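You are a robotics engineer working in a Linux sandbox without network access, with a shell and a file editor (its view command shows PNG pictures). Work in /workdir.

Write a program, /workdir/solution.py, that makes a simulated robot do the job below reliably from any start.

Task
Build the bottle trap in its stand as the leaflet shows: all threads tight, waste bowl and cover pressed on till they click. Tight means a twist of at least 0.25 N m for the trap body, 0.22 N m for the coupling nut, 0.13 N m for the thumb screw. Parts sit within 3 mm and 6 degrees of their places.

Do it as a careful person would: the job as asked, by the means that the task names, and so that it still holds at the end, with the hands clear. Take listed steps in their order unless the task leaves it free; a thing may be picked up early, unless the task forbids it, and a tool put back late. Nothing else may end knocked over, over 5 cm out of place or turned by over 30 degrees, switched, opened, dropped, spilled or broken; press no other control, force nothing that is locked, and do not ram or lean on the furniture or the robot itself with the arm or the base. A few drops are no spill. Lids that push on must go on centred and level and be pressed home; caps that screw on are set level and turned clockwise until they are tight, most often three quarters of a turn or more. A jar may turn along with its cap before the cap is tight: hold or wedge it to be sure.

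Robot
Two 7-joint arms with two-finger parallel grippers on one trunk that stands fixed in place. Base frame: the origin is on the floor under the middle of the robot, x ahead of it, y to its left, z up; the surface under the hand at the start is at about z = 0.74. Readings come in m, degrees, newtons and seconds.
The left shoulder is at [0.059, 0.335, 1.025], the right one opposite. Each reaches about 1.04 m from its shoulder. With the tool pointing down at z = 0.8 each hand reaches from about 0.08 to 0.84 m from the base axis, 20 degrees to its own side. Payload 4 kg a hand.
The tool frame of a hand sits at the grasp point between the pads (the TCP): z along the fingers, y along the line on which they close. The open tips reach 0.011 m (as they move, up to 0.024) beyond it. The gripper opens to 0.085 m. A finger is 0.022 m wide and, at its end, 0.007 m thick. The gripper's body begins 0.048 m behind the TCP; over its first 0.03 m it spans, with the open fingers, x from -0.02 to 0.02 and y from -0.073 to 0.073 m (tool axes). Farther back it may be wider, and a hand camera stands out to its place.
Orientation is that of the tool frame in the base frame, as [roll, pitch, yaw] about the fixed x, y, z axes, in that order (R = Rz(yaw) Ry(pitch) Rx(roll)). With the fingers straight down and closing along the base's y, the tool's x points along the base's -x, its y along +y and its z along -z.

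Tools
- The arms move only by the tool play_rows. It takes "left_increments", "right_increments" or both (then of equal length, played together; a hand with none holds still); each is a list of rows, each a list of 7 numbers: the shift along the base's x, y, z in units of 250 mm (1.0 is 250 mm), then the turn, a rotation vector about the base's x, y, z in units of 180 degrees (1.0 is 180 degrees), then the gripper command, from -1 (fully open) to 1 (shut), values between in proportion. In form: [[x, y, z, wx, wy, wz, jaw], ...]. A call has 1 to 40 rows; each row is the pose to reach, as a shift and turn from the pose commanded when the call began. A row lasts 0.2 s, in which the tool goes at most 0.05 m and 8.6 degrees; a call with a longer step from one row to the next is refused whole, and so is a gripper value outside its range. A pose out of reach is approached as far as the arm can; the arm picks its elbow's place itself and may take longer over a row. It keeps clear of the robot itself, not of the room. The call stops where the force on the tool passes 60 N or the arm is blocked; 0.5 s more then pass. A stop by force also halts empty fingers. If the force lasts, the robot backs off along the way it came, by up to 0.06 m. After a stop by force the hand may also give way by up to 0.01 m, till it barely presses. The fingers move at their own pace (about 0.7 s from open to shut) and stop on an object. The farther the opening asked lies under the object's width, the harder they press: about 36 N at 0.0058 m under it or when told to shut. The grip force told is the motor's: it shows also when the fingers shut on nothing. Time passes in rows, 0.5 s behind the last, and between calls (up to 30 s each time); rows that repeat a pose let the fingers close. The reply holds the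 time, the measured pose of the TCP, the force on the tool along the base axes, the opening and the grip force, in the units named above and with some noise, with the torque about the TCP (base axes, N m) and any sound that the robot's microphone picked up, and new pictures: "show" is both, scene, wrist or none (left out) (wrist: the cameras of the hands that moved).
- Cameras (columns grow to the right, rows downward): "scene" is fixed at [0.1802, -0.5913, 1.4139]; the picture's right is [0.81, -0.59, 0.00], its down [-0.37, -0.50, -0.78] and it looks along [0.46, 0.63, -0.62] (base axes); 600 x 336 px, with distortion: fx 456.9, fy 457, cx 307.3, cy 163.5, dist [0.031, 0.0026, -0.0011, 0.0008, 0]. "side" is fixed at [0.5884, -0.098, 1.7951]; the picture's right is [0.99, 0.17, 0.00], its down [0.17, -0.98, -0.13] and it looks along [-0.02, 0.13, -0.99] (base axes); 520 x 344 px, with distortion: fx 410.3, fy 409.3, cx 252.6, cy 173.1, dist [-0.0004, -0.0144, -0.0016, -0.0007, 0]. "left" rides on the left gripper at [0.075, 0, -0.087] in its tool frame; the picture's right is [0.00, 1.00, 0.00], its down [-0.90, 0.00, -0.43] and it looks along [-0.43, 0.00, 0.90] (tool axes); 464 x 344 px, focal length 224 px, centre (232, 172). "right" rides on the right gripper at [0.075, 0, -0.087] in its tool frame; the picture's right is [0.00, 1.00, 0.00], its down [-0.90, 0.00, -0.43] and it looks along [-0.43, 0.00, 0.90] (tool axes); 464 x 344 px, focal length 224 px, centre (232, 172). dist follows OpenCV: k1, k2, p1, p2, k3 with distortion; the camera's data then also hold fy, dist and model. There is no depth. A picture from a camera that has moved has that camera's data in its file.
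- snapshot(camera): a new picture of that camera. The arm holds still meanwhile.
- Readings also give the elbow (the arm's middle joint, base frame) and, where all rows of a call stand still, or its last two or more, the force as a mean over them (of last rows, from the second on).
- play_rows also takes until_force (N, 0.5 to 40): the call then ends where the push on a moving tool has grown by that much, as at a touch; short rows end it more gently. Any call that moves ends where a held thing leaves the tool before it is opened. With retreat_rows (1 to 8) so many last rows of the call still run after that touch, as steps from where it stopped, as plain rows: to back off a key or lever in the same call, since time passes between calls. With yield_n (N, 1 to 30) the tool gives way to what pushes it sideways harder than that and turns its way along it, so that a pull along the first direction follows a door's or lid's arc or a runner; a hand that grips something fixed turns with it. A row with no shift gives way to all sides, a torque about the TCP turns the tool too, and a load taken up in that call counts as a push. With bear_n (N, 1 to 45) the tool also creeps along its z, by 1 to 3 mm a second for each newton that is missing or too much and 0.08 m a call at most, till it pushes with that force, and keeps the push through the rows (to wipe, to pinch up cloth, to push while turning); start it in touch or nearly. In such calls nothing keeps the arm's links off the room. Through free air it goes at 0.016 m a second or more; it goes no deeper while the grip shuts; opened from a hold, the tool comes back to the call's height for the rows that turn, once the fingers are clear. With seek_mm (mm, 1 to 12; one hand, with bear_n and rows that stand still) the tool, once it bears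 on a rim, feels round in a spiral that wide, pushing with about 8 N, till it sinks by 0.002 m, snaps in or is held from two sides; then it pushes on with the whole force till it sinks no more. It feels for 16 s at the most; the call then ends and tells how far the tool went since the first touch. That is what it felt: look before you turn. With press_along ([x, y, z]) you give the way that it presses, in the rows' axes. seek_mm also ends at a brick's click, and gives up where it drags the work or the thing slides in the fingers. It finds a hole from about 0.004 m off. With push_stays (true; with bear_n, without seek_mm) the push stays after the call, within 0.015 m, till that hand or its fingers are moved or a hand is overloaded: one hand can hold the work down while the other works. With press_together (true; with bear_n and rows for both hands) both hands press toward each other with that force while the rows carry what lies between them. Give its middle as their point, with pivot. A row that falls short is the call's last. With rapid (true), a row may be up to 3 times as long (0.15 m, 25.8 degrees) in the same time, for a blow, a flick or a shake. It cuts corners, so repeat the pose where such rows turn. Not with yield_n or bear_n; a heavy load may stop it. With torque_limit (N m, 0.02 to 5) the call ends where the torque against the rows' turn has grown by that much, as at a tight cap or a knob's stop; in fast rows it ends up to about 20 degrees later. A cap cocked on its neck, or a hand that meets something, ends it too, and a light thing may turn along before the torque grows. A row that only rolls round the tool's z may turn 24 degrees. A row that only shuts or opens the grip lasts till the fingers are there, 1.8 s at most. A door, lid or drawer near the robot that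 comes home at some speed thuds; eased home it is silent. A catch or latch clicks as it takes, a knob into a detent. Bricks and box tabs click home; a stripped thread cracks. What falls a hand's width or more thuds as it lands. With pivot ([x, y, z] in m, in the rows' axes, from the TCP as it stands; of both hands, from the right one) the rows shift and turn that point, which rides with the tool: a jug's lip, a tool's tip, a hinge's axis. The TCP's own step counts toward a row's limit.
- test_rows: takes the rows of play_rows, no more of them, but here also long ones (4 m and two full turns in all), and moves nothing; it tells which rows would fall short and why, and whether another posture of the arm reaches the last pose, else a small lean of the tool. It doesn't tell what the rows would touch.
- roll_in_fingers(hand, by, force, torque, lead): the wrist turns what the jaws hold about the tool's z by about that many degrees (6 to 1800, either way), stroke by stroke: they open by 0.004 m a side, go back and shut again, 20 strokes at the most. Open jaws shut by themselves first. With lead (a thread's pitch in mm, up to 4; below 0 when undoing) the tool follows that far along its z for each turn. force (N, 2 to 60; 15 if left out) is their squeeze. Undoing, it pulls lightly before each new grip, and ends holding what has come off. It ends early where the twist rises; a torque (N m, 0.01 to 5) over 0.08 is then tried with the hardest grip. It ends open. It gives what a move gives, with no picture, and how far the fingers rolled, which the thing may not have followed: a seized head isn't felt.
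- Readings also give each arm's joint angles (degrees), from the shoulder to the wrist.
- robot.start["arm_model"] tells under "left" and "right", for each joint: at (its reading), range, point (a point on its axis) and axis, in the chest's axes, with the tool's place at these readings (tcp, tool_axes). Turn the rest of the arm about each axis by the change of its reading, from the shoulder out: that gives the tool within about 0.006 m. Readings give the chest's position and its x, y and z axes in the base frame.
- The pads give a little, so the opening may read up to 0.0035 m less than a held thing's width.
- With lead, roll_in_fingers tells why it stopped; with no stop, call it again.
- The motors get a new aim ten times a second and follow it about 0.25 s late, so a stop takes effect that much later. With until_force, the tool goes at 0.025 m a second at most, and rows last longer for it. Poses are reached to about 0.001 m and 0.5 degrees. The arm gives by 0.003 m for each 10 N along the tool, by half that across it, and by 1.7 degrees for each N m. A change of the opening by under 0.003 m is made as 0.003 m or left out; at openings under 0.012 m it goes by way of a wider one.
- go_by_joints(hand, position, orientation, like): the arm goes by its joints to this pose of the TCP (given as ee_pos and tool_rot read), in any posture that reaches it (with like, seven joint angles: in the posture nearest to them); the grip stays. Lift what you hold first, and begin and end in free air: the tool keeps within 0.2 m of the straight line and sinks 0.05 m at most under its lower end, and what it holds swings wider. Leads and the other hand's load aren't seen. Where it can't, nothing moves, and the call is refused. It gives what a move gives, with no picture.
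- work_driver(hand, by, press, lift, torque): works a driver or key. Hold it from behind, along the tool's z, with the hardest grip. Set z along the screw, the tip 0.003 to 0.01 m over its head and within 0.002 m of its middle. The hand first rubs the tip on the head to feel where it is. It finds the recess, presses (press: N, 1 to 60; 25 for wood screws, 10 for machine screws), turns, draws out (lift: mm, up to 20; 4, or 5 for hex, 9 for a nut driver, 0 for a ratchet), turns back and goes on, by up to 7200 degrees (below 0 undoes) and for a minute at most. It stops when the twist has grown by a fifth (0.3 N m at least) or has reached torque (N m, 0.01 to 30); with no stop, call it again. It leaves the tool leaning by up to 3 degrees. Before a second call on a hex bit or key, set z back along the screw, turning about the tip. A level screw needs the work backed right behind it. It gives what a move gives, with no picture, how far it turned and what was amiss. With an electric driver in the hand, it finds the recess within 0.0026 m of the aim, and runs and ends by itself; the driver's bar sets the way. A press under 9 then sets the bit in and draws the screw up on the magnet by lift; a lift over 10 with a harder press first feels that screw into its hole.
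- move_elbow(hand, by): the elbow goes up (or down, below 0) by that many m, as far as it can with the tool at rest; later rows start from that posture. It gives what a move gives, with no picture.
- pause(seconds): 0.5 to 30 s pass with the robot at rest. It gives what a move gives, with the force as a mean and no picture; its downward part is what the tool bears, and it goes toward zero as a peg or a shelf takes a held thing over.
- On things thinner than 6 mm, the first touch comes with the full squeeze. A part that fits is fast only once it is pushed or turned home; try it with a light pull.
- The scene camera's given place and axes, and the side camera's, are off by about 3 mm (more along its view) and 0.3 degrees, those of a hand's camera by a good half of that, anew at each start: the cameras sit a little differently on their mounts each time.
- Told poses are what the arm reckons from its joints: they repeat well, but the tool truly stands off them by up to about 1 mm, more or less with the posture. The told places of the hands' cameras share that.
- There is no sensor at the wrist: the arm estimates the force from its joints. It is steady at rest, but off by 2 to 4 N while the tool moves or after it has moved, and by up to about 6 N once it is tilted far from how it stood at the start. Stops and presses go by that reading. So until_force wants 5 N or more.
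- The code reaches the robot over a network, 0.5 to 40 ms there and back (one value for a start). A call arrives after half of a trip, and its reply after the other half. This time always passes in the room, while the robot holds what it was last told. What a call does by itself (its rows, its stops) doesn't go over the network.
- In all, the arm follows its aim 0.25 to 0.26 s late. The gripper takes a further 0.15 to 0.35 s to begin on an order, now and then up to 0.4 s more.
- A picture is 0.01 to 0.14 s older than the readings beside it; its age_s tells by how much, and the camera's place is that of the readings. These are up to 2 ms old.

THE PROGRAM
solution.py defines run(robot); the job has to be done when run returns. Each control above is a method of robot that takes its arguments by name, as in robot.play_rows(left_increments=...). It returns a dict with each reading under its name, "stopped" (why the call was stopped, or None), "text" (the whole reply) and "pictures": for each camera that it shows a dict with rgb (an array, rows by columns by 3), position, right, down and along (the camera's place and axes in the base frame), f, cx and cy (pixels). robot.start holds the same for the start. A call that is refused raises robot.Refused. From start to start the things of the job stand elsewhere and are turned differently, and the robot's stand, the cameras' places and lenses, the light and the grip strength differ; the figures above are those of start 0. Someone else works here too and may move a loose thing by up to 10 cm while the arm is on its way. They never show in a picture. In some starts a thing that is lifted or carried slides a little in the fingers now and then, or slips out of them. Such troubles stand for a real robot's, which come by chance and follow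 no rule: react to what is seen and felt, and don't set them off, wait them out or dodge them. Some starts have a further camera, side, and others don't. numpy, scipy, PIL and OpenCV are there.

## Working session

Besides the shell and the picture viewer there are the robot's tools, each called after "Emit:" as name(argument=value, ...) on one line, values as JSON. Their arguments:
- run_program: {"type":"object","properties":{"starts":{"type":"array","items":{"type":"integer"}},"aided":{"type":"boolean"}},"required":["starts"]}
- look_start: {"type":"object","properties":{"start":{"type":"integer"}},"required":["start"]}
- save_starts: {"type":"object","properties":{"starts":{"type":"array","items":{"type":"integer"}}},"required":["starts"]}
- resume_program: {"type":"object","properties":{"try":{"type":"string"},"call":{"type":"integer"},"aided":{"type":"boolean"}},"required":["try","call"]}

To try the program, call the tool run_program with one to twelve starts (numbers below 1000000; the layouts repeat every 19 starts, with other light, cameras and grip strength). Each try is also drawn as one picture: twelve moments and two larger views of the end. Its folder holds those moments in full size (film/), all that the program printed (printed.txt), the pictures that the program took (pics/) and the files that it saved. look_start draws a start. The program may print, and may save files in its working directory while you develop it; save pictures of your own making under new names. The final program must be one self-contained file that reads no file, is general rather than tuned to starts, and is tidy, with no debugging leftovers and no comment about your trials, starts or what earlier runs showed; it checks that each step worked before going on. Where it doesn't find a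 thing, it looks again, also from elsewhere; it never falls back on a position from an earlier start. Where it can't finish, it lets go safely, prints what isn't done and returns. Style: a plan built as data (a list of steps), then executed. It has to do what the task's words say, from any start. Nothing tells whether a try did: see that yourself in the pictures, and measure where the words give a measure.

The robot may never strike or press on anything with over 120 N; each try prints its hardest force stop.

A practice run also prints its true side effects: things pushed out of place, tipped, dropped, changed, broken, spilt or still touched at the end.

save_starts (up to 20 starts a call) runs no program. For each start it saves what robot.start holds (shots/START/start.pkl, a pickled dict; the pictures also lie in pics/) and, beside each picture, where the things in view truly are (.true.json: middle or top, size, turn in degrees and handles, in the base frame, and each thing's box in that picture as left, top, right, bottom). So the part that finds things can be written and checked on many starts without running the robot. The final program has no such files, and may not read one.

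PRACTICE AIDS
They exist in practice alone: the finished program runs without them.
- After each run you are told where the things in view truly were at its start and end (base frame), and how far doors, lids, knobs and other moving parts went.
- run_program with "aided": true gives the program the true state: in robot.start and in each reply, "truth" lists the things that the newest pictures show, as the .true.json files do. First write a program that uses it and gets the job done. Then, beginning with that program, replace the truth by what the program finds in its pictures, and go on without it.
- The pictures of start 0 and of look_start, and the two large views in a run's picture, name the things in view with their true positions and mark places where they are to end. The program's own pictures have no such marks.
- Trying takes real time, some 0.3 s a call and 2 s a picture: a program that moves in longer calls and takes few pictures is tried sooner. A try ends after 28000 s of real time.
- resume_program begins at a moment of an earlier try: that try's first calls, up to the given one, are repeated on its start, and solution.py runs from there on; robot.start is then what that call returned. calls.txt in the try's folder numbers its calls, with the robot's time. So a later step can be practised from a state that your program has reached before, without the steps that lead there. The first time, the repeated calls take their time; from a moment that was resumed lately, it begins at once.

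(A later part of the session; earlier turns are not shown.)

```bash
cd /workdir && cat src/f_arm.py src/b_parts.py src/c_hand.py
```

```text
# ---------------------------------------------------------------- arms

class Trouble(Exception):
    """Something did not go as planned; the step may be tried again."""


class Arm:
    """One arm: its readings, a model of its reach with the elbow up, and its moves."""

    ROLL_LIMIT, BEND_RANGE = 150.0, (28.0, 112.0)

    def __init__(self, robot, side):
        self.robot, self.side = robot, side
        start, model = robot.start, robot.start["arm_model"][side]
        chest = frame(np.transpose(start["chest axes"]), start["chest position"])
        joints = apply(chest, [model["point"][i] for i in (1, 3, 5)] + [model["tcp"]])
        self.shoulder, self.outward = joints[0], np.sign(joints[0][1])
        self.upper, self.fore, self.hand = np.linalg.norm(np.diff(joints, axis=0), axis=1)
        self.longest = self.upper + self.fore - 8 * MM
        self.roll_sign = np.sign(np.dot(model["axis"][6], model["tool_axes"][2]))
        self.correction, self.mount, self.tint = np.zeros(3), np.eye(4), None
        self.held, self.in_hand, self.held_width, self.clicked = None, None, 0.0, False
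        self.read(start)
        self.aim, self.opening = self.pose, FULL_OPENING

    def read(self, reply):
        value = {key[len(self.side) + 1:]: np.array(v) for key, v in reply.items() if key.startswith(self.side)}
        rot = Rotation.from_euler("xyz", value["tool_rot"], degrees=True).as_matrix()
        self.pose = frame(rot, value["ee_pos"] + self.correction)
        self.force, self.torque, self.joints = value["force"], value["ft_torque"], value["joint angles"]
        self.width, self.squeeze, self.elbow = float(value["width"]), float(value["grasp_force"]), value["elbow"]
        heard = " ".join(line for line in reply.get("text", "").splitlines() if line.startswith("heard"))
        self.clicked |= "snap" in heard or "click" in heard
        self.reply = reply

    def correct(self, offset):
        """Takes it that the hand truly stands this far from where it was thought to."""
        self.correction = self.correction + offset
        self.pose, self.aim = shift(*offset) @ self.pose, shift(*offset) @ self.aim

    def rest(self):
        self.read(self.robot.pause(seconds=0.5))

    def look(self):
        self.rest()
        picture = self.robot.snapshot(camera=self.side)["pictures"][self.side]
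        picture = {**picture, "position": picture["position"] + self.correction}
        return View(picture, self.pose, self.width, self.mount, self.tint)

    @property
    def load(self):
        """The pose of the held part."""
        return self.pose @ self.in_hand

    def cloud(self):
        """Points on the hand and on what it holds, in the tool's frame."""
        held = [apply(self.in_hand, self.held.shape.cloud[::3])] if self.held else []
        return np.concatenate([hand_cloud(self.held_width if self.held else self.opening), *held])

    def posture(self, pose):
        """Distance from shoulder to wrist, and the wrist's bend and roll, at this pose."""
        axis = pose[:3, 2]
        span = pose[:3, 3] - self.hand * axis - self.shoulder
        stretch, along = np.linalg.norm(span), unit(span)
        foot = min((self.upper ** 2 - self.fore ** 2 + stretch ** 2) / (2 * stretch), self.upper)
        forearm = span - foot * along - np.sqrt(self.upper ** 2 - foot ** 2) * unit(EZ - along[2] * along)
        return stretch, angle_between(forearm, axis), -heading(forearm @ pose[:3, :2])

    def effort(self, pose):
        """How awkward the pose is for this arm; infinite if it is out of reach."""
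        stretch, bend, roll = self.posture(pose)
        if not (0.36 < stretch <= self.longest and abs(roll) < self.ROLL_LIMIT
                and self.BEND_RANGE[0] < bend < self.BEND_RANGE[1]):
            return np.inf
        return (roll / 120) ** 4 + 3 * stretch + 12 * max(0.0, stretch - self.longest + 0.05)

    def rolled(self, pose, roll):
        """The pose, brought within reach and with the wrist rolled this far from its middle."""
        pose = self.leaned(pose)
        return pose @ frame(turn(EZ, roll - self.posture(pose)[2]))

    def leaned(self, pose, pivot=None):
        """The pose, leaned about the pivot by as little as brings it within reach."""
        pivot = pose[:3, 3] if pivot is None else pivot
        hinge = unit(np.cross(pivot - self.shoulder, EZ))
        for _ in range(40):
            excess = self.posture(pose)[0] - self.longest
            if excess <= 0:
                break
            pose = turned_about(pose, pivot, turn(hinge, np.degrees(excess / self.hand) + 0.02))
        return pose

    def rows(self, start, poses):
        jaw, spin = 1 - 2 * self.opening / FULL_OPENING, np.zeros(3)
        for pose in poses:
            short = rotation_vector(pose[:3, :3] @ start[:3, :3].T)
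            spin = min(short, short - 360 * unit(short), key=lambda option: np.linalg.norm(option - spin))
            yield [*((pose[:3, 3] - start[:3, 3]) / 0.25).tolist(), *(spin / 180).tolist(), float(jaw)]

    def play(self, poses, **options):
        """Goes through the poses, one a row; returns why it stopped early, or None."""
        for first in range(0, len(poses), 36):
            batch = poses[first:first + 36]
            self.read(self.robot.play_rows(**{self.side + "_increments": list(self.rows(self.aim, batch))}, **options))
            stopped = self.reply["stopped"]
            self.aim = self.pose if stopped else batch[-1]
            if stopped:
                return stopped
        return None

    def follow(self, poses):
        """Goes through the poses in free air and checks that the hand arrives with what it holds."""
        while poses:
            batch, poses = poses[:15], poses[15:]
            stopped = self.play(batch)
            if stopped and "left the tool" in stopped and not self.held:
                nearest = np.argmin([np.dot(gap(self.pose, pose), (200, 1)) for pose in batch])
                poses = self.line(self.aim, batch[nearest]) + batch[nearest + 1:] + poses
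                continue
            distance, angle = gap(self.pose, self.aim)
            if distance > 1.5 * MM or angle > 1:
                self.aim = self.pose
            if stopped or distance > 6 * MM or angle > 3:
                raise Trouble(f"the {self.side} hand did not arrive ({stopped or 'it fell short'})")
            if len(batch) > 4:
                self.raise_elbow()

    def raise_elbow(self):
        """Rolling the wrist swings the elbow aside; this brings it back up."""
        along = unit(self.pose[:3, 3] - self.hand * self.pose[:3, 2] - self.shoulder)
        if angle_between(np.cross(along, self.elbow - self.shoulder), np.cross(along, EZ)) > 18:
            self.read(self.robot.move_elbow(hand=self.side, by=0.25))

    def line(self, start, end, step=0.04):
        distance, angle = gap(start, end)
        count = int(np.ceil(max(distance / step, angle / 8, 1)))
        return [blend(start, end, (i + 1) / count) for i in range(count)]

    def swing(self, start, end):
        """A straight path on which the wrist rolls the way that keeps it off its stop."""
        now = self.roll_sign * self.joints[6]
        first, last = now + wrap(self.posture(start)[2] - now), self.posture(end)[2]
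        level = start.copy()
        level[:3, 3] = end[:3, 3]
        hinge = np.cross(start[:3, 2], end[:3, 2])
        level[:3, :3] = turn(unit(hinge), angle_between(start[:3, 2], end[:3, 2])) @ start[:3, :3]
        count, path = int(max(gap(start, level)[0] / 0.04, (gap(start, level)[1] + abs(last - first)) / 7.5)) + 1, []
        for share in np.arange(1, count) / count:
            pose = self.leaned(blend(start, level, share))
            path.append(pose @ frame(turn(EZ, first + share * (last - first) - self.posture(pose)[2])))
        return [pose for a, b in zip([start] + path, path + [end]) for pose in self.line(a, b, 0.048)]

    def move(self, goal, step=0.04):
        self.follow(self.line(self.aim, goal, step))

    def settle(self, goal):
        """Goes to a pose near by and corrects what is left by the readings."""
        self.move(goal)
        for _ in range(6):
            distance, angle = gap(self.pose, goal)
            if distance < 0.35 * MM and angle < 0.25:
                break
            self.aim = blend(goal, self.pose, 0.5)
            self.play([goal])

    def feel(self, goal, force=7.0, step=2.5 * MM):
        """Goes slowly toward the goal; returns whether it met something on the way."""
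        stopped = self.play(self.line(self.aim, goal, step), until_force=force)
        if stopped and "left the tool" in stopped:
            if self.held:
                raise Trouble(f"the {self.held.name} has left the fingers")
            return self.feel(goal, force, step)
        return bool(stopped)

    def roll(self, degrees, step, **options):
        """Rolls the tool round its own axis; returns why it stopped early, or None."""
        angles = np.linspace(0, degrees, int(np.ceil(abs(degrees) / step)) + 1)[1:]
        return self.play([self.aim @ frame(turn(EZ, angle)) for angle in angles], **options)

    def rise(self, height, step=0.04):
        self.move(self.leaned(shift(z=height) @ self.aim), step)

    def set_opening(self, opening):
        self.opening = float(np.clip(opening, 0, FULL_OPENING))
        return self.play([self.aim])

    def grip(self, item, width):
        self.set_opening(0)
        self.held_width = width
        if abs(self.width - width) > 4 * MM:
            raise Trouble(f"the fingers missed the {item.name}")

    def holds(self):
        return self.held is not None and abs(self.width - self.held_width) < 4.5 * MM
# ---------------------------------------------------------------- the kit (lengths in mm)

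def tube(inner, outer, height, foot=0.0):
    return [(inner, foot), (outer, foot), (outer, foot + height), (inner, foot + height)]


def turned(*outline):
    return Shape(Solid(outline))


def rails(x, y):
    return [Box((x - 34, y + side * 12 - 3.3, 0), (x + 34, y + side * 12 + 3.3, 7)) for side in (-1, 1)]


@dataclass(frozen=True, eq=False)
class Item:
    """A piece of the kit. Its frame has the origin under its foot and z along its axis."""

    name: str
    colour: str
    shape: Shape
    width: float = 0.0       # across the place where it is gripped
    grip: float = 0.0        # of the finger tips above its foot
    foot_grip: float = 0.0   # the same, when it stands on its head and is taken by its foot
    seat: float = 0.0        # of its foot above the board, once it is home
    proud: float = 0.0       # how far above the seat it rests before it is screwed or pressed home
    period: float = 0.0      # degrees after which it looks the same again; 0 if it is round
    wall: float = 0.0        # from its axis to between the fingers, for a rubber ring, which is taken by its wall

    @property
    def height(self):
        return self.shape.cloud[:, 2].max()

    @property
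    def is_ring(self):
        return self.height < 10 * MM

    def span(self, low, high):
        """Its greatest width between two heights, in mm."""
        points = self.shape.solids[0].surface(2 * MM)
        return round(2 * np.hypot(*points[(points[:, 2] >= low) & (points[:, 2] <= high), :2].T).max() / MM, 1)

    @cached_property
    def rests(self):
        """The ways it can lie on a level surface: upright, on a side, upside down; a ring also on its rails."""
        if self.is_ring:
            return [shift(z=RAIL_HEIGHT), np.eye(4)]
        side = self.shape.settled(EY)
        sides = [side] if abs(side[2, 2]) < 0.99 else []
        if self.period == 360:
            sides += [side @ frame(turn(EZ, -roll)) for roll in (102, 204)]
        return [np.eye(4), *sides, self.shape.settled(EZ)]


TABLE_HEIGHT, BOARD_THICKNESS, RAIL_HEIGHT = 0.74, 16 * MM, 7 * MM
BOARD_HALF_SIZE = np.array([145, 360]) * MM
SCREW_PEG = shift(5 * MM, -220 * MM)
FIXTURES = Shape(*rails(95, 130), *rails(-85, 220), *rails(-85, 305), *rails(5, -130), *rails(95, -130),
                 Solid(tube(0, 12, 22), pose=shift(5 * MM, 220 * MM)), Solid(tube(3.4, 9, 15), pose=SCREW_PEG))
BOARD = Item("parts board", "board", Shape(Box((-145, -360, -16), (145, 360, 0)), *FIXTURES.solids), period=360)
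STAND = Item("stand", "wood", Shape(Box((-70, -80, 0), (70, 80, 20)),
                                    Solid(tube(25.8, 36, 14, 20), 6, frame(turn(EZ, 90)))), period=180)

CUP = Item("trap cup", "white", Shape(
    Solid([(0, 15.4), (29.6, 15.4), (29.6, 40.6), (26.1, 40.6), (26.1, 58), (23.3, 58), (23.3, 19), (0, 19)]),
    Solid(tube(0, 25.2, 15.4), 6, frame(turn(EZ, 90)))), width=52, grip=44, foot_grip=28, seat=20, period=60)
SIEVE = Item("hair sieve", "teal", turned((0, 0), (22.5, 0), (22.5, 49), (19.4, 49), (19.4, 2), (0, 2)),
             width=44.8, grip=40.5, foot_grip=15, seat=39)
SEAL = Item("cup seal", "black", turned(*tube(26.6, 30, 5)), width=5.8, grip=1.5, seat=60.4, wall=27.1)
BODY = Item("trap body", "white", Shape(
    Solid([(27, 0), (29.7, 0), (29.7, 62.5), (27.4, 64.5), (20.9, 64.5), (20.9, 76), (16.6, 76), (16.6, 60), (27, 60)]),
    Solid(tube(13, 16, 42.5, 27), pose=frame(turn(EY, 90), (0, 0, 43 * MM)))),
    width=42, grip=66, foot_grip=20, seat=65, proud=6, period=360)
PIPE = Item("dip pipe", "grey", turned((13.3, 0), (15.8, 0), (15.8, 71.6), (19.3, 71.6), (19.3, 74.6), (15.8, 74.6),
                                       (15.8, 127), (13.3, 127)), width=32, grip=98, foot_grip=25, seat=69.4)
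WASHER = Item("pipe washer", "red", turned(*tube(16.5, 20.5, 7)), width=8.2, grip=3.5, seat=144, wall=16.4)
SLIP_RING = Item("slip ring", "blue", turned(*tube(16.6, 20.5, 5)), width=40.8, seat=151)
NUT = Item("coupling nut", "white", turned((22.2, 0), (25.3, 0), (25.3, 29), (17.2, 29), (17.2, 26.2), (22.2, 26.2)),
           width=50.8, grip=13, foot_grip=15, seat=131, proud=6)
BOWL = Item("waste bowl", "white", turned(
    (16.3, 0), (20, 0), (20, 19.2), (25.7, 19.2), (25.7, 36.7), (29.9, 36.7), (29.9, 40.5), (24.2, 40.5), (24.2, 48),
    (22.1, 48), (22.1, 22), (6.5, 22), (6.5, 29.5), (3.3, 29.5), (3.3, 18), (16.3, 18)),
    width=48.4, grip=41.5, foot_grip=15, seat=178, proud=1.2)
GASKET = Item("waste gasket", "orange", turned(*tube(24.9, 30, 5)), width=7.7, grip=2, seat=218.4, wall=26.2)
FIBRE_WASHER = Item("fibre washer", "yellow", turned(*tube(24.7, 30, 4)), width=59.6, seat=223.2)
STRAINER = Item("waste strainer", "steel", turned(
    (3.7, 0), (21.3, 0), (21.3, 16.1), (29.7, 16.1), (29.7, 18.5), (19.1, 18.5), (19.1, 2.2), (3.7, 2.2)),
    width=59.2, grip=12, foot_grip=11, seat=211.2)
SCREW = Item("thumb screw", "brass", turned((0, 0), (2.7, 0), (2.7, 13.2), (8.8, 13.2), (8.8, 43), (0, 43)),
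             width=17.6, grip=30, foot_grip=22, seat=202, proud=6)
COVER = Item("waste cover", "steel", turned(
    (9.3, 0), (13.8, 0), (13.8, 11.2), (29, 11.2), (29, 15.7), (25.9, 18.8), (0, 18.8), (0, 11.2), (9.3, 11.2)),
    width=57.6, grip=9, foot_grip=9, seat=233.6, proud=1.6)
PARTS = (CUP, SIEVE, SEAL, BODY, PIPE, WASHER, SLIP_RING, NUT, BOWL, GASKET, FIBRE_WASHER, STRAINER, SCREW, COVER)
# ---------------------------------------------------------------- the hand (tool frame)

FULL_OPENING, PAD_HALF_WIDTH, JAW_ROOM = 0.085, 11 * MM, 10 * MM
DOWN = np.diag([-1.0, 1.0, -1.0])
HAND_BULK = Shape(Box((-45, -76, -360), (98, 76, -25)))


def tip_reach(opening):
    """How far the finger tips reach beyond the tool's origin at this opening."""
    sine = 0.643 - (FULL_OPENING - opening) / 2 / 0.05715
    return 0.011 + 0.05715 * (np.sqrt(1 - sine ** 2) - 0.766)


def tool_rotation(yaw, pitch=0.0):
    """Fingers down, camera opposite to the yaw heading; the pitch swings the fingers toward that heading."""
    return turn(EZ, yaw) @ turn(EY, -pitch) @ DOWN


def hand_boxes(opening):
    """Boxes that enclose the hand and the wrist; the first two are the pads."""
    y, z = opening / 2 / MM, tip_reach(opening) / MM
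    fingers = [(11, y, y + 7, z - 37.5, z), (8, y, y + 15, z - 10, z - 4), (8, y, y + 19, z - 17, z - 10),
               (12, y, y + 25, z - 26, z - 17), (18, y, y + 33, z - 45, z - 26),
               (20, max(y - 8, 0), min(y + 45, 76), z - 62, z - 42), (20, 0, 76, -92, z - 60)]
    boxes = [Box((-x, min(s * y0, s * y1), z0), (x, max(s * y0, s * y1), z1))
             for x, y0, y1, z0, z1 in fingers for s in (-1, 1)]
    return boxes + [Box((-20, -42, -100), (20, 42, -48)), Box((-55, -20, -121), (-30, 20, -81)),
                    Box((62, -25, -115), (98, 25, -81)), Box((38, -20, -125), (75, 20, -100)),
                    Box((35, -45, -177), (85, 45, -128)), Box((-42, -42, -360), (42, 42, -97))]


@lru_cache
def hand_cloud(opening):
    """Points on the hand, closer together on the fingers."""
    return np.concatenate([box.surface((5 if i < 10 else 12) * MM) for i, box in enumerate(hand_boxes(opening))])


@dataclass(frozen=True, eq=False)
class Grasp:
    """A way to hold a part: the tool's pose in the part's frame, the width between the pads, and how poor a way it is."""

    tool: np.ndarray
    width: float
    cost: float = 0.0

    @property
    def opening(self):
        return self.width + JAW_ROOM


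def clasp(width, grip, spin=0.0, pitch=0.0, deepest=np.inf):
    """A grasp across a part's axis, with the pads' lowest corner at the grip height, at most so deep past the axis."""
    cosine, sine, reach = np.cos(np.radians(pitch)), np.sin(np.radians(abs(pitch))), tip_reach(width)
    past_axis = min(max(PAD_HALF_WIDTH * (2 * cosine - max(0, 1 - abs(pitch) / 30)), 10 * MM), deepest)
    along = (past_axis - reach * sine - PAD_HALF_WIDTH * abs(cosine)) * np.sign(pitch)
    tool = frame(tool_rotation(0, pitch), (along, 0, grip + reach * cosine + PAD_HALF_WIDTH * sine))
    return Grasp(frame(turn(EZ, spin)) @ tool, width)


def pinch(width, grip, spin, pitch, aside=0.0):
    """A grasp with the middle of the finger tips at the grip height, this far aside from the part's axis."""
    tips = frame(tool_rotation(0, pitch), (0, aside, grip))
    return Grasp(frame(turn(EZ, spin)) @ tips @ shift(z=-tip_reach(width)), width)
```

```bash
cd /workdir && cat src/g_job.py
```

```text
# ---------------------------------------------------------------- handling

FITTING_PITCHES = (0, 3, -3, 6, -6, 9, -9, 13, -13, 18, -18, 25, -25)
RAISING_PITCHES = (40, -40, 50, -50, 60, -60, 70, -70)
CARRYING_PITCHES = (90, -90, 75, -75, 105, -105, 60, -60, 120, -120, 45, -45)
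CAMERA_DIP = -0.5        # the camera's side of the hand may not point down more than this beside the tower
SPINS = np.arange(0, 360, 15)
SLIDES = np.array(list(itertools.product(range(-10, 11), [0], range(-6, 13)))) * MM
NUDGES = [np.eye(4)] + [shift(*size * MM * turn(EZ, side)[:, 0]) for size, step in ((1, 90), (2, 45))
                        for side in range(0, 360, step)]
KEY_NUDGES = [frame(turn(EZ, spin)) for spin in (3, -3, 7, -7)]


class TowerMoved(Trouble):
    """The stand is not where it was last seen."""


@dataclass(frozen=True)
class Way:
    """How a part can be taken to a goal, and how awkward that is."""

    cost: float
    hand: Arm
    grasp: Grasp
    goal: np.ndarray


class Handler:
    """Both arms and what they know: looking, travelling, picking up and putting down."""

    def __init__(self, robot):
        self.hands = [Arm(robot, side) for side in ("left", "right")]
        self.scene, self.last_seen, self.used_grips = None, {}, []

    # -- getting about

    def above(self, hand, pose, relief, ceiling):
        """The pose, moved up or down so that the hand and its load just pass over everything."""
        for _ in range(2):
            points = apply(pose, hand.cloud())
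            pose = hand.leaned(shift(z=max(ceiling - points[:, 2].min(), relief.lack(points))) @ pose)
        return pose

    def travel(self, hand, goal, down=True):
        """Goes up, across to above the goal and, unless told not to, straight to it."""
        relief, ceiling = self.scene.relief(), self.scene.top() + 20 * MM
        start, end = (self.above(hand, pose, relief, ceiling) for pose in (hand.aim, goal))
        start = start if start[2, 3] > hand.aim[2, 3] else hand.aim
        end = end if end[2, 3] > goal[2, 3] or not down else hand.leaned(goal)
        path = [max(pose, self.above(hand, pose, relief, ceiling), key=lambda option: option[2, 3])
                for pose in hand.swing(start, end)]
        path = [hand.aim, start, *path] + [hand.leaned(goal)] * down
        hand.follow([pose for a, b in zip(path, path[1:]) if max(gap(a, b)) > 1e-4 for pose in hand.line(a, b, 0.048)])

    def park(self, hand):
        spot = np.array([0.37, 0.45 * hand.outward, 1.1])
        if np.linalg.norm(hand.aim[:3, 3] - spot) > 0.02:
            self.travel(hand, hand.rolled(frame(DOWN, spot), np.clip(hand.posture(hand.aim)[2], -100, 100)))

    def other(self, hand):
        return self.hands[hand is self.hands[0]]

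    # -- looking

    def look_round(self, hand, point):
        """Takes pictures to four sides from high above a point."""
        self.park(self.other(hand))
        pose = frame(DOWN, (point[0], point[1], max(self.scene.board[2, 3] + 0.21, self.scene.top() + 0.04)))
        views = []
        for roll in np.array([135, 45, -45, -135]) * np.copysign(1, hand.posture(hand.aim)[2]):
            self.travel(hand, hand.rolled(pose, roll))
            views.append(hand.look())
        return views

    def find_board(self):
        """Finds the board and the stand from high up; returns each hand's pictures."""
        views = {hand: [] for hand in self.hands}
        level = TABLE_HEIGHT + BOARD_THICKNESS
        for x, y, yaw in ((0.54, 0.2, 0), (0.46, 0.28, 25), (0.6, 0.2, 180)):
            for hand in self.hands:
                goal = frame(tool_rotation(yaw * hand.outward), (x, y * hand.outward, level + 0.36))
                hand.follow(hand.swing(hand.aim, hand.leaned(goal)))
                views[hand].append(hand.look())
            seen = sum(views.values(), [])
            board_score, board = find_slab(BOARD, seen, ground_grid((0.6, 0, level), (0.4, 0.6), 5 * MM))
            stand_score, stand = find_slab(STAND, seen, ground_grid(board[:3, 3], (0.25, 0.4), 4 * MM))
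            if board_score > 0.3 and stand_score > 0.5:
                board[2, 3] = stand[2, 3] = level
                self.scene = Scene(board, stand)
                self.scene.poses[PIPE] = stand
                return views
        raise Trouble("the board and the stand are not to be seen")

    def survey(self):
        """Finds everything, and on the way how each camera sits and how high each hand truly is."""
        views, found = self.find_board(), {}
        for hand in self.hands:
            views[hand] += self.look_round(hand, self.scene.board[:3, 3] + 0.19 * hand.outward * EY)
            hand.tint = np.median([view.tint for view in views[hand]], 0)
            landmarks = [(FIXTURES, self.scene.board), (STAND.shape, self.scene.stand)]
            hand.mount = hand.mount @ rough_mount(views[hand], landmarks)
            for _ in range(2):
                hand.mount, landmarks = calibrate(views[hand], landmarks, hand.mount)
            found[hand] = [pose for _, pose in landmarks]
        board, stand = (blend(*pair, 0.5) for pair in zip(*found.values()))
        for hand in self.hands:
            offset = (stand - found[hand][1])[:3, 3] * (1, 1, 0)
            hand.correct(offset)
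            for view in views[hand]:
                view.move(offset)
        self.scene, seen = Scene(board, stand), sum(views.values(), [])
        missing = self.scene.search(PARTS, seen)
        self.scene.map_backdrop(seen)
        if missing:
            self.search(missing)
        for hand in self.hands[::-1]:
            self.feel_board(hand, views[hand][-1])

    def feel_board(self, hand, view):
        """Touches a bare spot of the board, which tells the height of the finger tips."""
        hand.opening = 0.03
        relief, level = self.scene.relief(), self.scene.board[2, 3] + tip_reach(hand.opening)
        spots = self.spots(self.scene.board[:3, 3] + 0.15 * hand.outward * EY)
        poses = (frame(tool_rotation(yaw), (*spot[:2], level + MM)) for spot in spots for yaw in (90, -90, 0, 180))
        pose = next((pose for pose in poses
                     if hand.effort(pose) < 3 and relief.room(apply(pose, hand.cloud())) > 10 * MM), None)
        if pose is None:
            raise Trouble("there is no bare spot on the board")
        self.park(self.other(hand))
        self.travel(hand, shift(z=0.02) @ pose)
        if not hand.feel(shift(z=-0.015) @ pose, 6, 1.5 * MM) or abs(hand.pose[2, 3] - level) > 8 * MM:
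            raise Trouble("the board is not where it was seen")
        error = hand.pose[2, 3] - level
        hand.correct(-error * EZ)
        hand.mount = inverse(view.told) @ shift(z=error) @ view.told @ hand.mount
        hand.rise(0.03)

    def search(self, items):
        """Looks for parts: round where they were last, then over the whole board and beside it."""
        middle = self.scene.board[:3, 3]
        self.last_seen.update({item: self.scene.poses[item] for item in items if item in self.scene.poses})
        points = [self.last_seen[item][:3, 3] for item in items if item in self.last_seen][:1]
        points += [middle + (x, y * side, 0) for x, y in ((0, 0.19), (0.06, 0.33)) for side in (1, -1)]
        views = []
        for point in points:
            views += self.look_round(min(self.hands, key=lambda hand: np.linalg.norm(hand.shoulder - point)), point)
            items = self.scene.search(items, views, margin=0.2)
            if not items:
                return
        raise Trouble("not to be seen: " + ", ".join(item.name for item in items))

    def confirm(self, view, item, neighbours=True):
        """Checks that the part, and those round it, are still where they were, as far as a new picture shows them."""
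        scene, lost = self.scene, []
        for part, pose in scene.poses.items():
            near = neighbours and part not in scene.built and np.linalg.norm((pose - scene.poses[item])[:3, 3]) < 0.2
            others = scene.others(part)
            if (near or part is item) and view.shown(part, pose, others) > (0.3 if part is item else 0.8):
                score, found = track(part, pose, [view], others, 6 * MM, (6, 6, 0.5, 0.3, 0.3, 0.3 if part is CUP else 3))
                if score < 0.62 * scene.scores[part]:
                    lost.append(part)
                elif part is item:
                    scene.poses[item] = found
        if lost:
            self.search(lost)
            for part in lost:
                scene.scores[part] *= 0.85 if gap(scene.poses[part], self.last_seen[part])[0] < 4 * MM else 1
            raise Trouble("moved: " + ", ".join(part.name for part in lost))

    # -- choosing a grip

    def spots(self, near):
        """Points all over the board, the nearest first."""
        spots = apply(self.scene.board, ground_grid((0, 0, 0), BOARD_HALF_SIZE - 0.035, 0.0275).reshape(-1, 3))
        return sorted(spots, key=lambda spot: np.linalg.norm(spot - near))

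    def grasps(self, item, pose, anyhow=False):
        """Ways to hold the part at this pose with the fingers closing on the level: for fitting it, or just anyhow."""
        width, grip = item.width * MM, item.grip * MM
        down = heading(-pose[2, :3]) if pose[2, 2] < 0.999 else 0
        spins = [spin for spin in down + SPINS if abs(pose[2, :3] @ turn(EZ, spin)[:, 1]) < 0.1]
        if item.wall:
            return [replace(pinch(width, grip, spin, pitch, side * item.wall * MM), cost=0.4 * abs(pitch))
                    for pitch in FITTING_PITCHES[:9] for spin in spins for side in (1, -1)]
        if pose[2, 2] < -0.9:
            width, flipped = item.span(0, item.foot_grip * MM) * MM, frame(turn(EY, 180))
            return [Grasp(flipped @ clasp(width, -item.foot_grip * MM, -spin, pitch).tool, width, 0.3 * abs(pitch))
                    for pitch in FITTING_PITCHES[:7] for spin in spins]
        grasps = []
        if is_upright(item, pose):
            to_rails = wrap(heading(pose[:3, 1]) + np.array(spins) - heading(self.scene.board[:3, 0]), 180)
            across_rails = item.is_ring * (np.abs(to_rails) > 38)
            grasps = [replace(clasp(width, grip, spin, pitch), cost=0.15 * abs(pitch) + 6 * across)
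                      for pitch in FITTING_PITCHES for spin, across in zip(spins, across_rails)]
        if item.is_ring or pose[2, 2] > 0.97:
            return grasps
        holds = [(width, grip - item.proud * MM, 0), (width, grip, 0.5)]
        if anyhow:
            holds += [(item.span(height, height + 0.022) * MM, height, 20 * abs(height + 0.011 - item.height / 2))
                      for height in np.arange(-4 * MM, item.height - 12 * MM, 5 * MM)]
        for width, height, cost in holds:
            middle = apply(pose, EZ * (height + PAD_HALF_WIDTH))
            deepest = middle[2] - self.scene.floor(middle) - 2 * MM
            grasps += [replace(clasp(width, height, down + 180 * (pitch < 0), pitch, deepest),
                               cost=cost + 0.03 * abs(abs(pitch) - (90 if anyhow else 45)))
                       for pitch in (CARRYING_PITCHES if anyhow else RAISING_PITCHES)]
        return grasps

    def choose(self, item, pose, goals, lift=0.0, anyhow=False):
        """The handiest way to take the part from the pose to one of the goals and the lift above it, or None."""
        scene = self.scene
        at_part, at_goal = (scene.relief(item, *scene.built * scene.on_tower(place)) for place in (pose, goals[0]))

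        def crowding(relief, place, grasp):
            room = relief.room(apply(place @ grasp.tool, hand_cloud(grasp.opening)))
            return 0.25 * (relief.MARGINS[0] - room) / MM if room else np.inf

        def repeats(hand, grasp):
            return sum(part is item and user is hand and gap(used.tool, grasp.tool)[1] < 20
                       for part, user, used in self.used_grips)

        options = [(grasp.cost + hand.effort(pose @ grasp.tool) + repeats(hand, grasp), hand, grasp)
                   for grasp in self.grasps(item, pose, anyhow) for hand in self.hands]
        if scene.on_tower(goals[0]):
            options = [option for option in options if option[2].tool[2, 0] > CAMERA_DIP]
        best, least = None, np.inf
        for cost, hand, grasp in sorted(options, key=lambda option: option[0]):
            if cost >= least:
                break
            cost += crowding(at_part, pose, grasp)
            if cost >= least or item.shape.contains(apply(grasp.tool, hand_cloud(grasp.width + JAW_ROOM / 2))).any():
                continue
            efforts = [max(hand.effort(shift(z=height) @ goal @ grasp.tool) for height in (0, lift)) for goal in goals]
            for index in np.argsort(efforts)[:40]:
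                total = cost + efforts[index]
                total += crowding(at_goal, goals[index], grasp) if total < least else 0
                if total < least:
                    best, least = Way(total, hand, grasp, goals[index]), total
        return best

    # -- picking up and putting down

    def pick(self, item, way):
        """Goes to the part, looks again, grips it and lifts it."""
        scene, hand, grasp = self.scene, way.hand, way.grasp
        self.used_grips.append((item, hand, grasp))
        self.park(self.other(hand))
        hand.opening = grasp.opening
        self.travel(hand, scene.poses[item] @ grasp.tool, down=False)
        self.confirm(hand.look(), item)
        tool = scene.poses[item] @ grasp.tool
        hover = apply(scene.poses[item], item.shape.cloud)[:, 2].max() + 20 * MM - apply(tool, hand.cloud())[:, 2].min()
        hand.move(hand.leaned(shift(z=hover) @ tool))
        self.confirm(hand.look(), item, neighbours=False)
        tool = scene.poses[item] @ grasp.tool
        hand.settle(hand.leaned(shift(z=hover - 15 * MM) @ tool))
        if hand.feel(tool, step=4 * MM) and hand.pose[2, 3] > tool[2, 3] + MM:
            raise Trouble(f"the fingers met something beside the {item.name}")
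        hand.settle(tool)
        self.last_seen[item] = scene.poses.pop(item)
        hand.grip(item, grasp.width)
        in_hand, middle = inverse(hand.pose) @ self.last_seen[item], EZ * apply(grasp.tool, EZ * tip_reach(grasp.width))[2]
        in_hand[1, 3] += apply(inverse(grasp.tool), middle)[1] - apply(in_hand, middle)[1]
        hand.held, hand.in_hand = item, in_hand
        hand.rise(0.03, 0.01)

    def check_held(self, hand, view):
        """Measures how the part sits in the fingers."""
        item = hand.held
        if not hand.holds():
            raise Trouble(f"the {item.name} has left the fingers")
        pose, axes = view.tool @ hand.in_hand, view.tool[:3, :3]
        tips = apply(view.tool, EZ * tip_reach(hand.width))
        snug = (0.7, 1, 0.5, 4, 1, 0.5) if item.wall else (1.5, 1, 0.3, 0.3, 0.4, 0.3)
        firm = fit(item.shape, pose, [view], snug, axes=axes, centre=tips)
        finds = [(agreement(item, firm, [view])[0] + 0.05, firm)]
        tilts, slides = (0, 4, -4, 9, -9, 16, -16), SLIDES @ axes.T
        if item is SCREW:
            tilts, slides = (0,), slides[np.abs(slides @ unit(tips - view.eye)) < MM]
        for tilt, droop in itertools.product(tilts, (0, 4, -4) if item.wall else (0,)):
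            tilted = turned_about(pose, tips, turn(axes[:, 1], tilt) @ turn(axes[:, 0], droop))
            slide = slides[np.argmax(agreement(item, tilted, [view], (), slides) - 4 * np.linalg.norm(slides, axis=1))]
            slid = fit(item.shape, shift(*slide) @ tilted, [view], (1, 1, 1, snug[3], 1 if tilt else 0.4, 1),
                       radius=2.5, axes=axes, centre=tips)
            finds.append((agreement(item, slid, [view])[0] - 4 * np.linalg.norm(slide) - 0.004 * abs(tilt), slid))
        pose = max(finds, key=lambda find: find[0])[1]
        hand.in_hand = inverse(view.tool) @ (keyed(pose, [view]) if item is CUP else pose)

    def withdraw(self, hand):
        """Opens the fingers a little and lifts them clear."""
        if hand.force[2] > 4:
            hand.play([shift(z=0.3 * MM) @ hand.pose])
        if hand.opening < hand.width - MM or hand.width < MM:
            hand.set_opening(hand.width + JAW_ROOM)
        lack = self.scene.relief().lack(apply(hand.aim, hand.cloud()))
        if lack > 0:
            hand.rise(lack + 10 * MM, 0.02)

    def let_go(self, hand, pose=None):
        """Opens the fingers and lifts them over the part, which stays at the pose."""
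        self.scene.poses[hand.held] = self.last_seen[hand.held] = hand.load if pose is None else pose
        hand.held = None
        self.withdraw(hand)

    def put_down(self, hand, goal):
        """Sets the held part down at the goal."""
        self.travel(hand, goal @ inverse(hand.in_hand), down=False)
        self.check_held(hand, hand.look())
        tool = goal @ inverse(hand.in_hand)
        hand.move(hand.leaned(shift(z=12 * MM) @ tool))
        hand.feel(shift(z=-4 * MM) @ tool, 6, 1.5 * MM)
        self.let_go(hand, goal)

    def put_away(self, hand):
        """Finds a place for the held part and sets it down there, the way up that it came."""
        item, relief, cloud = hand.held, self.scene.relief(), hand_cloud(hand.held_width + JAW_ROOM)

        def cost(place):
            tool = place @ inverse(hand.in_hand)
            return hand.effort(tool) - relief.room(apply(tool, cloud)) / MM

        near = self.scene.board[:3, 3] + 0.2 * hand.outward * EY
        self.put_down(hand, min(itertools.islice(self.free_places(item, self.last_seen[item], near), 150), key=cost))

    def free_places(self, item, pose, near):
        """Poses on the board at which the part has room when it is this way up, the nearest to a point first."""
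        relief, rest = self.scene.relief(item), frame(pose[:3, :3])
        rest = shift(*-apply(rest, item.shape.middle)[:2], -apply(rest, item.shape.cloud)[:, 2].min()) @ rest
        for spot in self.spots(near):
            for spin in SPINS[::2]:
                place = frame(turn(EZ, spin), spot) @ rest
                points = apply(place, item.shape.samples)
                if relief.room(points + 2 * MM * EZ) > 10 * MM and self.scene.floor(points).min() > spot[2] - MM:
                    yield place

    def relocate(self, item, drawback, upright=False):
        """Carries a part to a free place with a small drawback, or stands it up there; returns whether it could."""
        pose = self.scene.poses[item]
        places = self.free_places(item, np.eye(4) if upright else pose, pose[:3, 3])
        places = ((drawback(place), place) for place in places)
        places = sorted(itertools.islice((pair for pair in places if pair[0] < np.inf), 80), key=lambda pair: pair[0])
        for first in range(0, len(places), 10):
            way = self.choose(item, pose, [place for _, place in places[first:first + 10]], anyhow=True)
            if way:
                self.pick(item, way)
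                self.put_down(way.hand, way.goal)
                self.search([item])
                return True
        return False

    def turn_over(self, item):
        """Takes a part that stands on its head by its foot and sets it down with the other hand; returns whether it could."""
        way = self.choose(item, self.scene.poses[item], [self.scene.poses[item]])
        if way:
            self.pick(item, way)
            self.pass_on(way.hand, self.other(way.hand), item.width * MM, clasp(item.width * MM, item.grip * MM).tool)
            self.last_seen[item] = np.eye(4)
            self.put_away(self.other(way.hand))
            self.scene.fallen.discard(item)
            self.search([item])
        return bool(way)

    def pass_on(self, giver, taker, width, grasp):
        """Holds a part out to the other hand, which takes it from the far end with its fingers crosswise."""
        item, height = giver.held, max(1.1, self.scene.top() + 0.13)
        self.travel(giver, frame(tool_rotation(90 * giver.outward, -90), (0.47, 0.02 * giver.outward, height)))
        self.check_held(giver, giver.look())
        tool = min((giver.load @ frame(turn(EZ, heading(giver.in_hand[0, :3]) + side)) @ grasp for side in (90, -90)),
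                   key=lambda tool: taker.effort(tool) - tool[0, 0])
        taker.opening = min(width + 2 * JAW_ROOM, FULL_OPENING)
        self.travel(taker, tool @ shift(z=-0.1))
        taker.settle(tool @ shift(z=-0.04))
        taker.feel(tool, step=4 * MM)
        taker.grip(item, width)
        taker.held, taker.in_hand, giver.held = item, inverse(taker.pose) @ giver.load, None
        giver.set_opening(giver.width + 2 * JAW_ROOM)
        giver.move(giver.aim @ shift(z=-0.1))
        self.park(giver)

    def gauge(self, hand, place, ledge):
        """Touches the ledge beside a hole with the held part, which tells how far it sticks out of the fingers."""
        tool = shift(z=ledge - place[2, 3]) @ place @ shift(x=6 * MM) @ inverse(hand.in_hand)
        hand.settle(hand.leaned(shift(z=15 * MM) @ tool))
        if not hand.feel(shift(z=-8 * MM) @ tool, 6, 1.5 * MM):
            raise Trouble(f"the {hand.held.name} does not reach down as far as it should")
        hand.in_hand = hand.in_hand @ shift(z=ledge - hand.load[2, 3])
        hand.rise(3 * MM)

    def lower(self, hand, place, rim, nudges, press_on):
        """Lowers the held part by feel, with each nudge in turn; returns whether it got to its place."""
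        home = place[2, 3] + min(2.5 * MM, (rim - place[2, 3]) / 2)
        for nudge in nudges:
            tool = place @ nudge @ inverse(hand.in_hand)
            hand.settle(hand.leaned(shift(z=rim + 2.5 * MM - place[2, 3]) @ tool))
            hand.feel(shift(z=-press_on) @ tool, step=2 * MM)
            if hand.load[2, 3] < home:
                return True
            hand.rise(rim + 3 * MM - hand.load[2, 3], 0.01)
        return False

    def line_up(self, hand, goal, rim, find_base):
        """Looks at the held part and at the rim from beside it, then brings the part over the rim."""
        def hover(base):
            return shift(z=rim + 8 * MM - (base @ goal)[2, 3]) @ base @ goal @ inverse(hand.in_hand)

        over = hover(find_base())
        aside = shift(*(-55 * MM * unit(over[:3, 0] * (1, 1, 0)))) @ over
        lack = max(self.scene.relief(*self.scene.built).lack(apply(aside, hand.cloud())), 4 * MM)
        if gap(hand.aim, over)[0] < 0.02:
            hand.move(hand.leaned(shift(z=lack) @ over))
            hand.move(hand.leaned(shift(z=lack) @ aside))
        else:
            self.travel(hand, shift(z=lack) @ aside)
        view = hand.look()
        self.check_held(hand, view)
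        base = find_base([view], [(hand.held.shape, view.tool @ hand.in_hand)])
        hand.move(hand.leaned(shift(z=lack) @ hover(base)))
        hand.move(hand.leaned(hover(base)))
        return base @ goal
```

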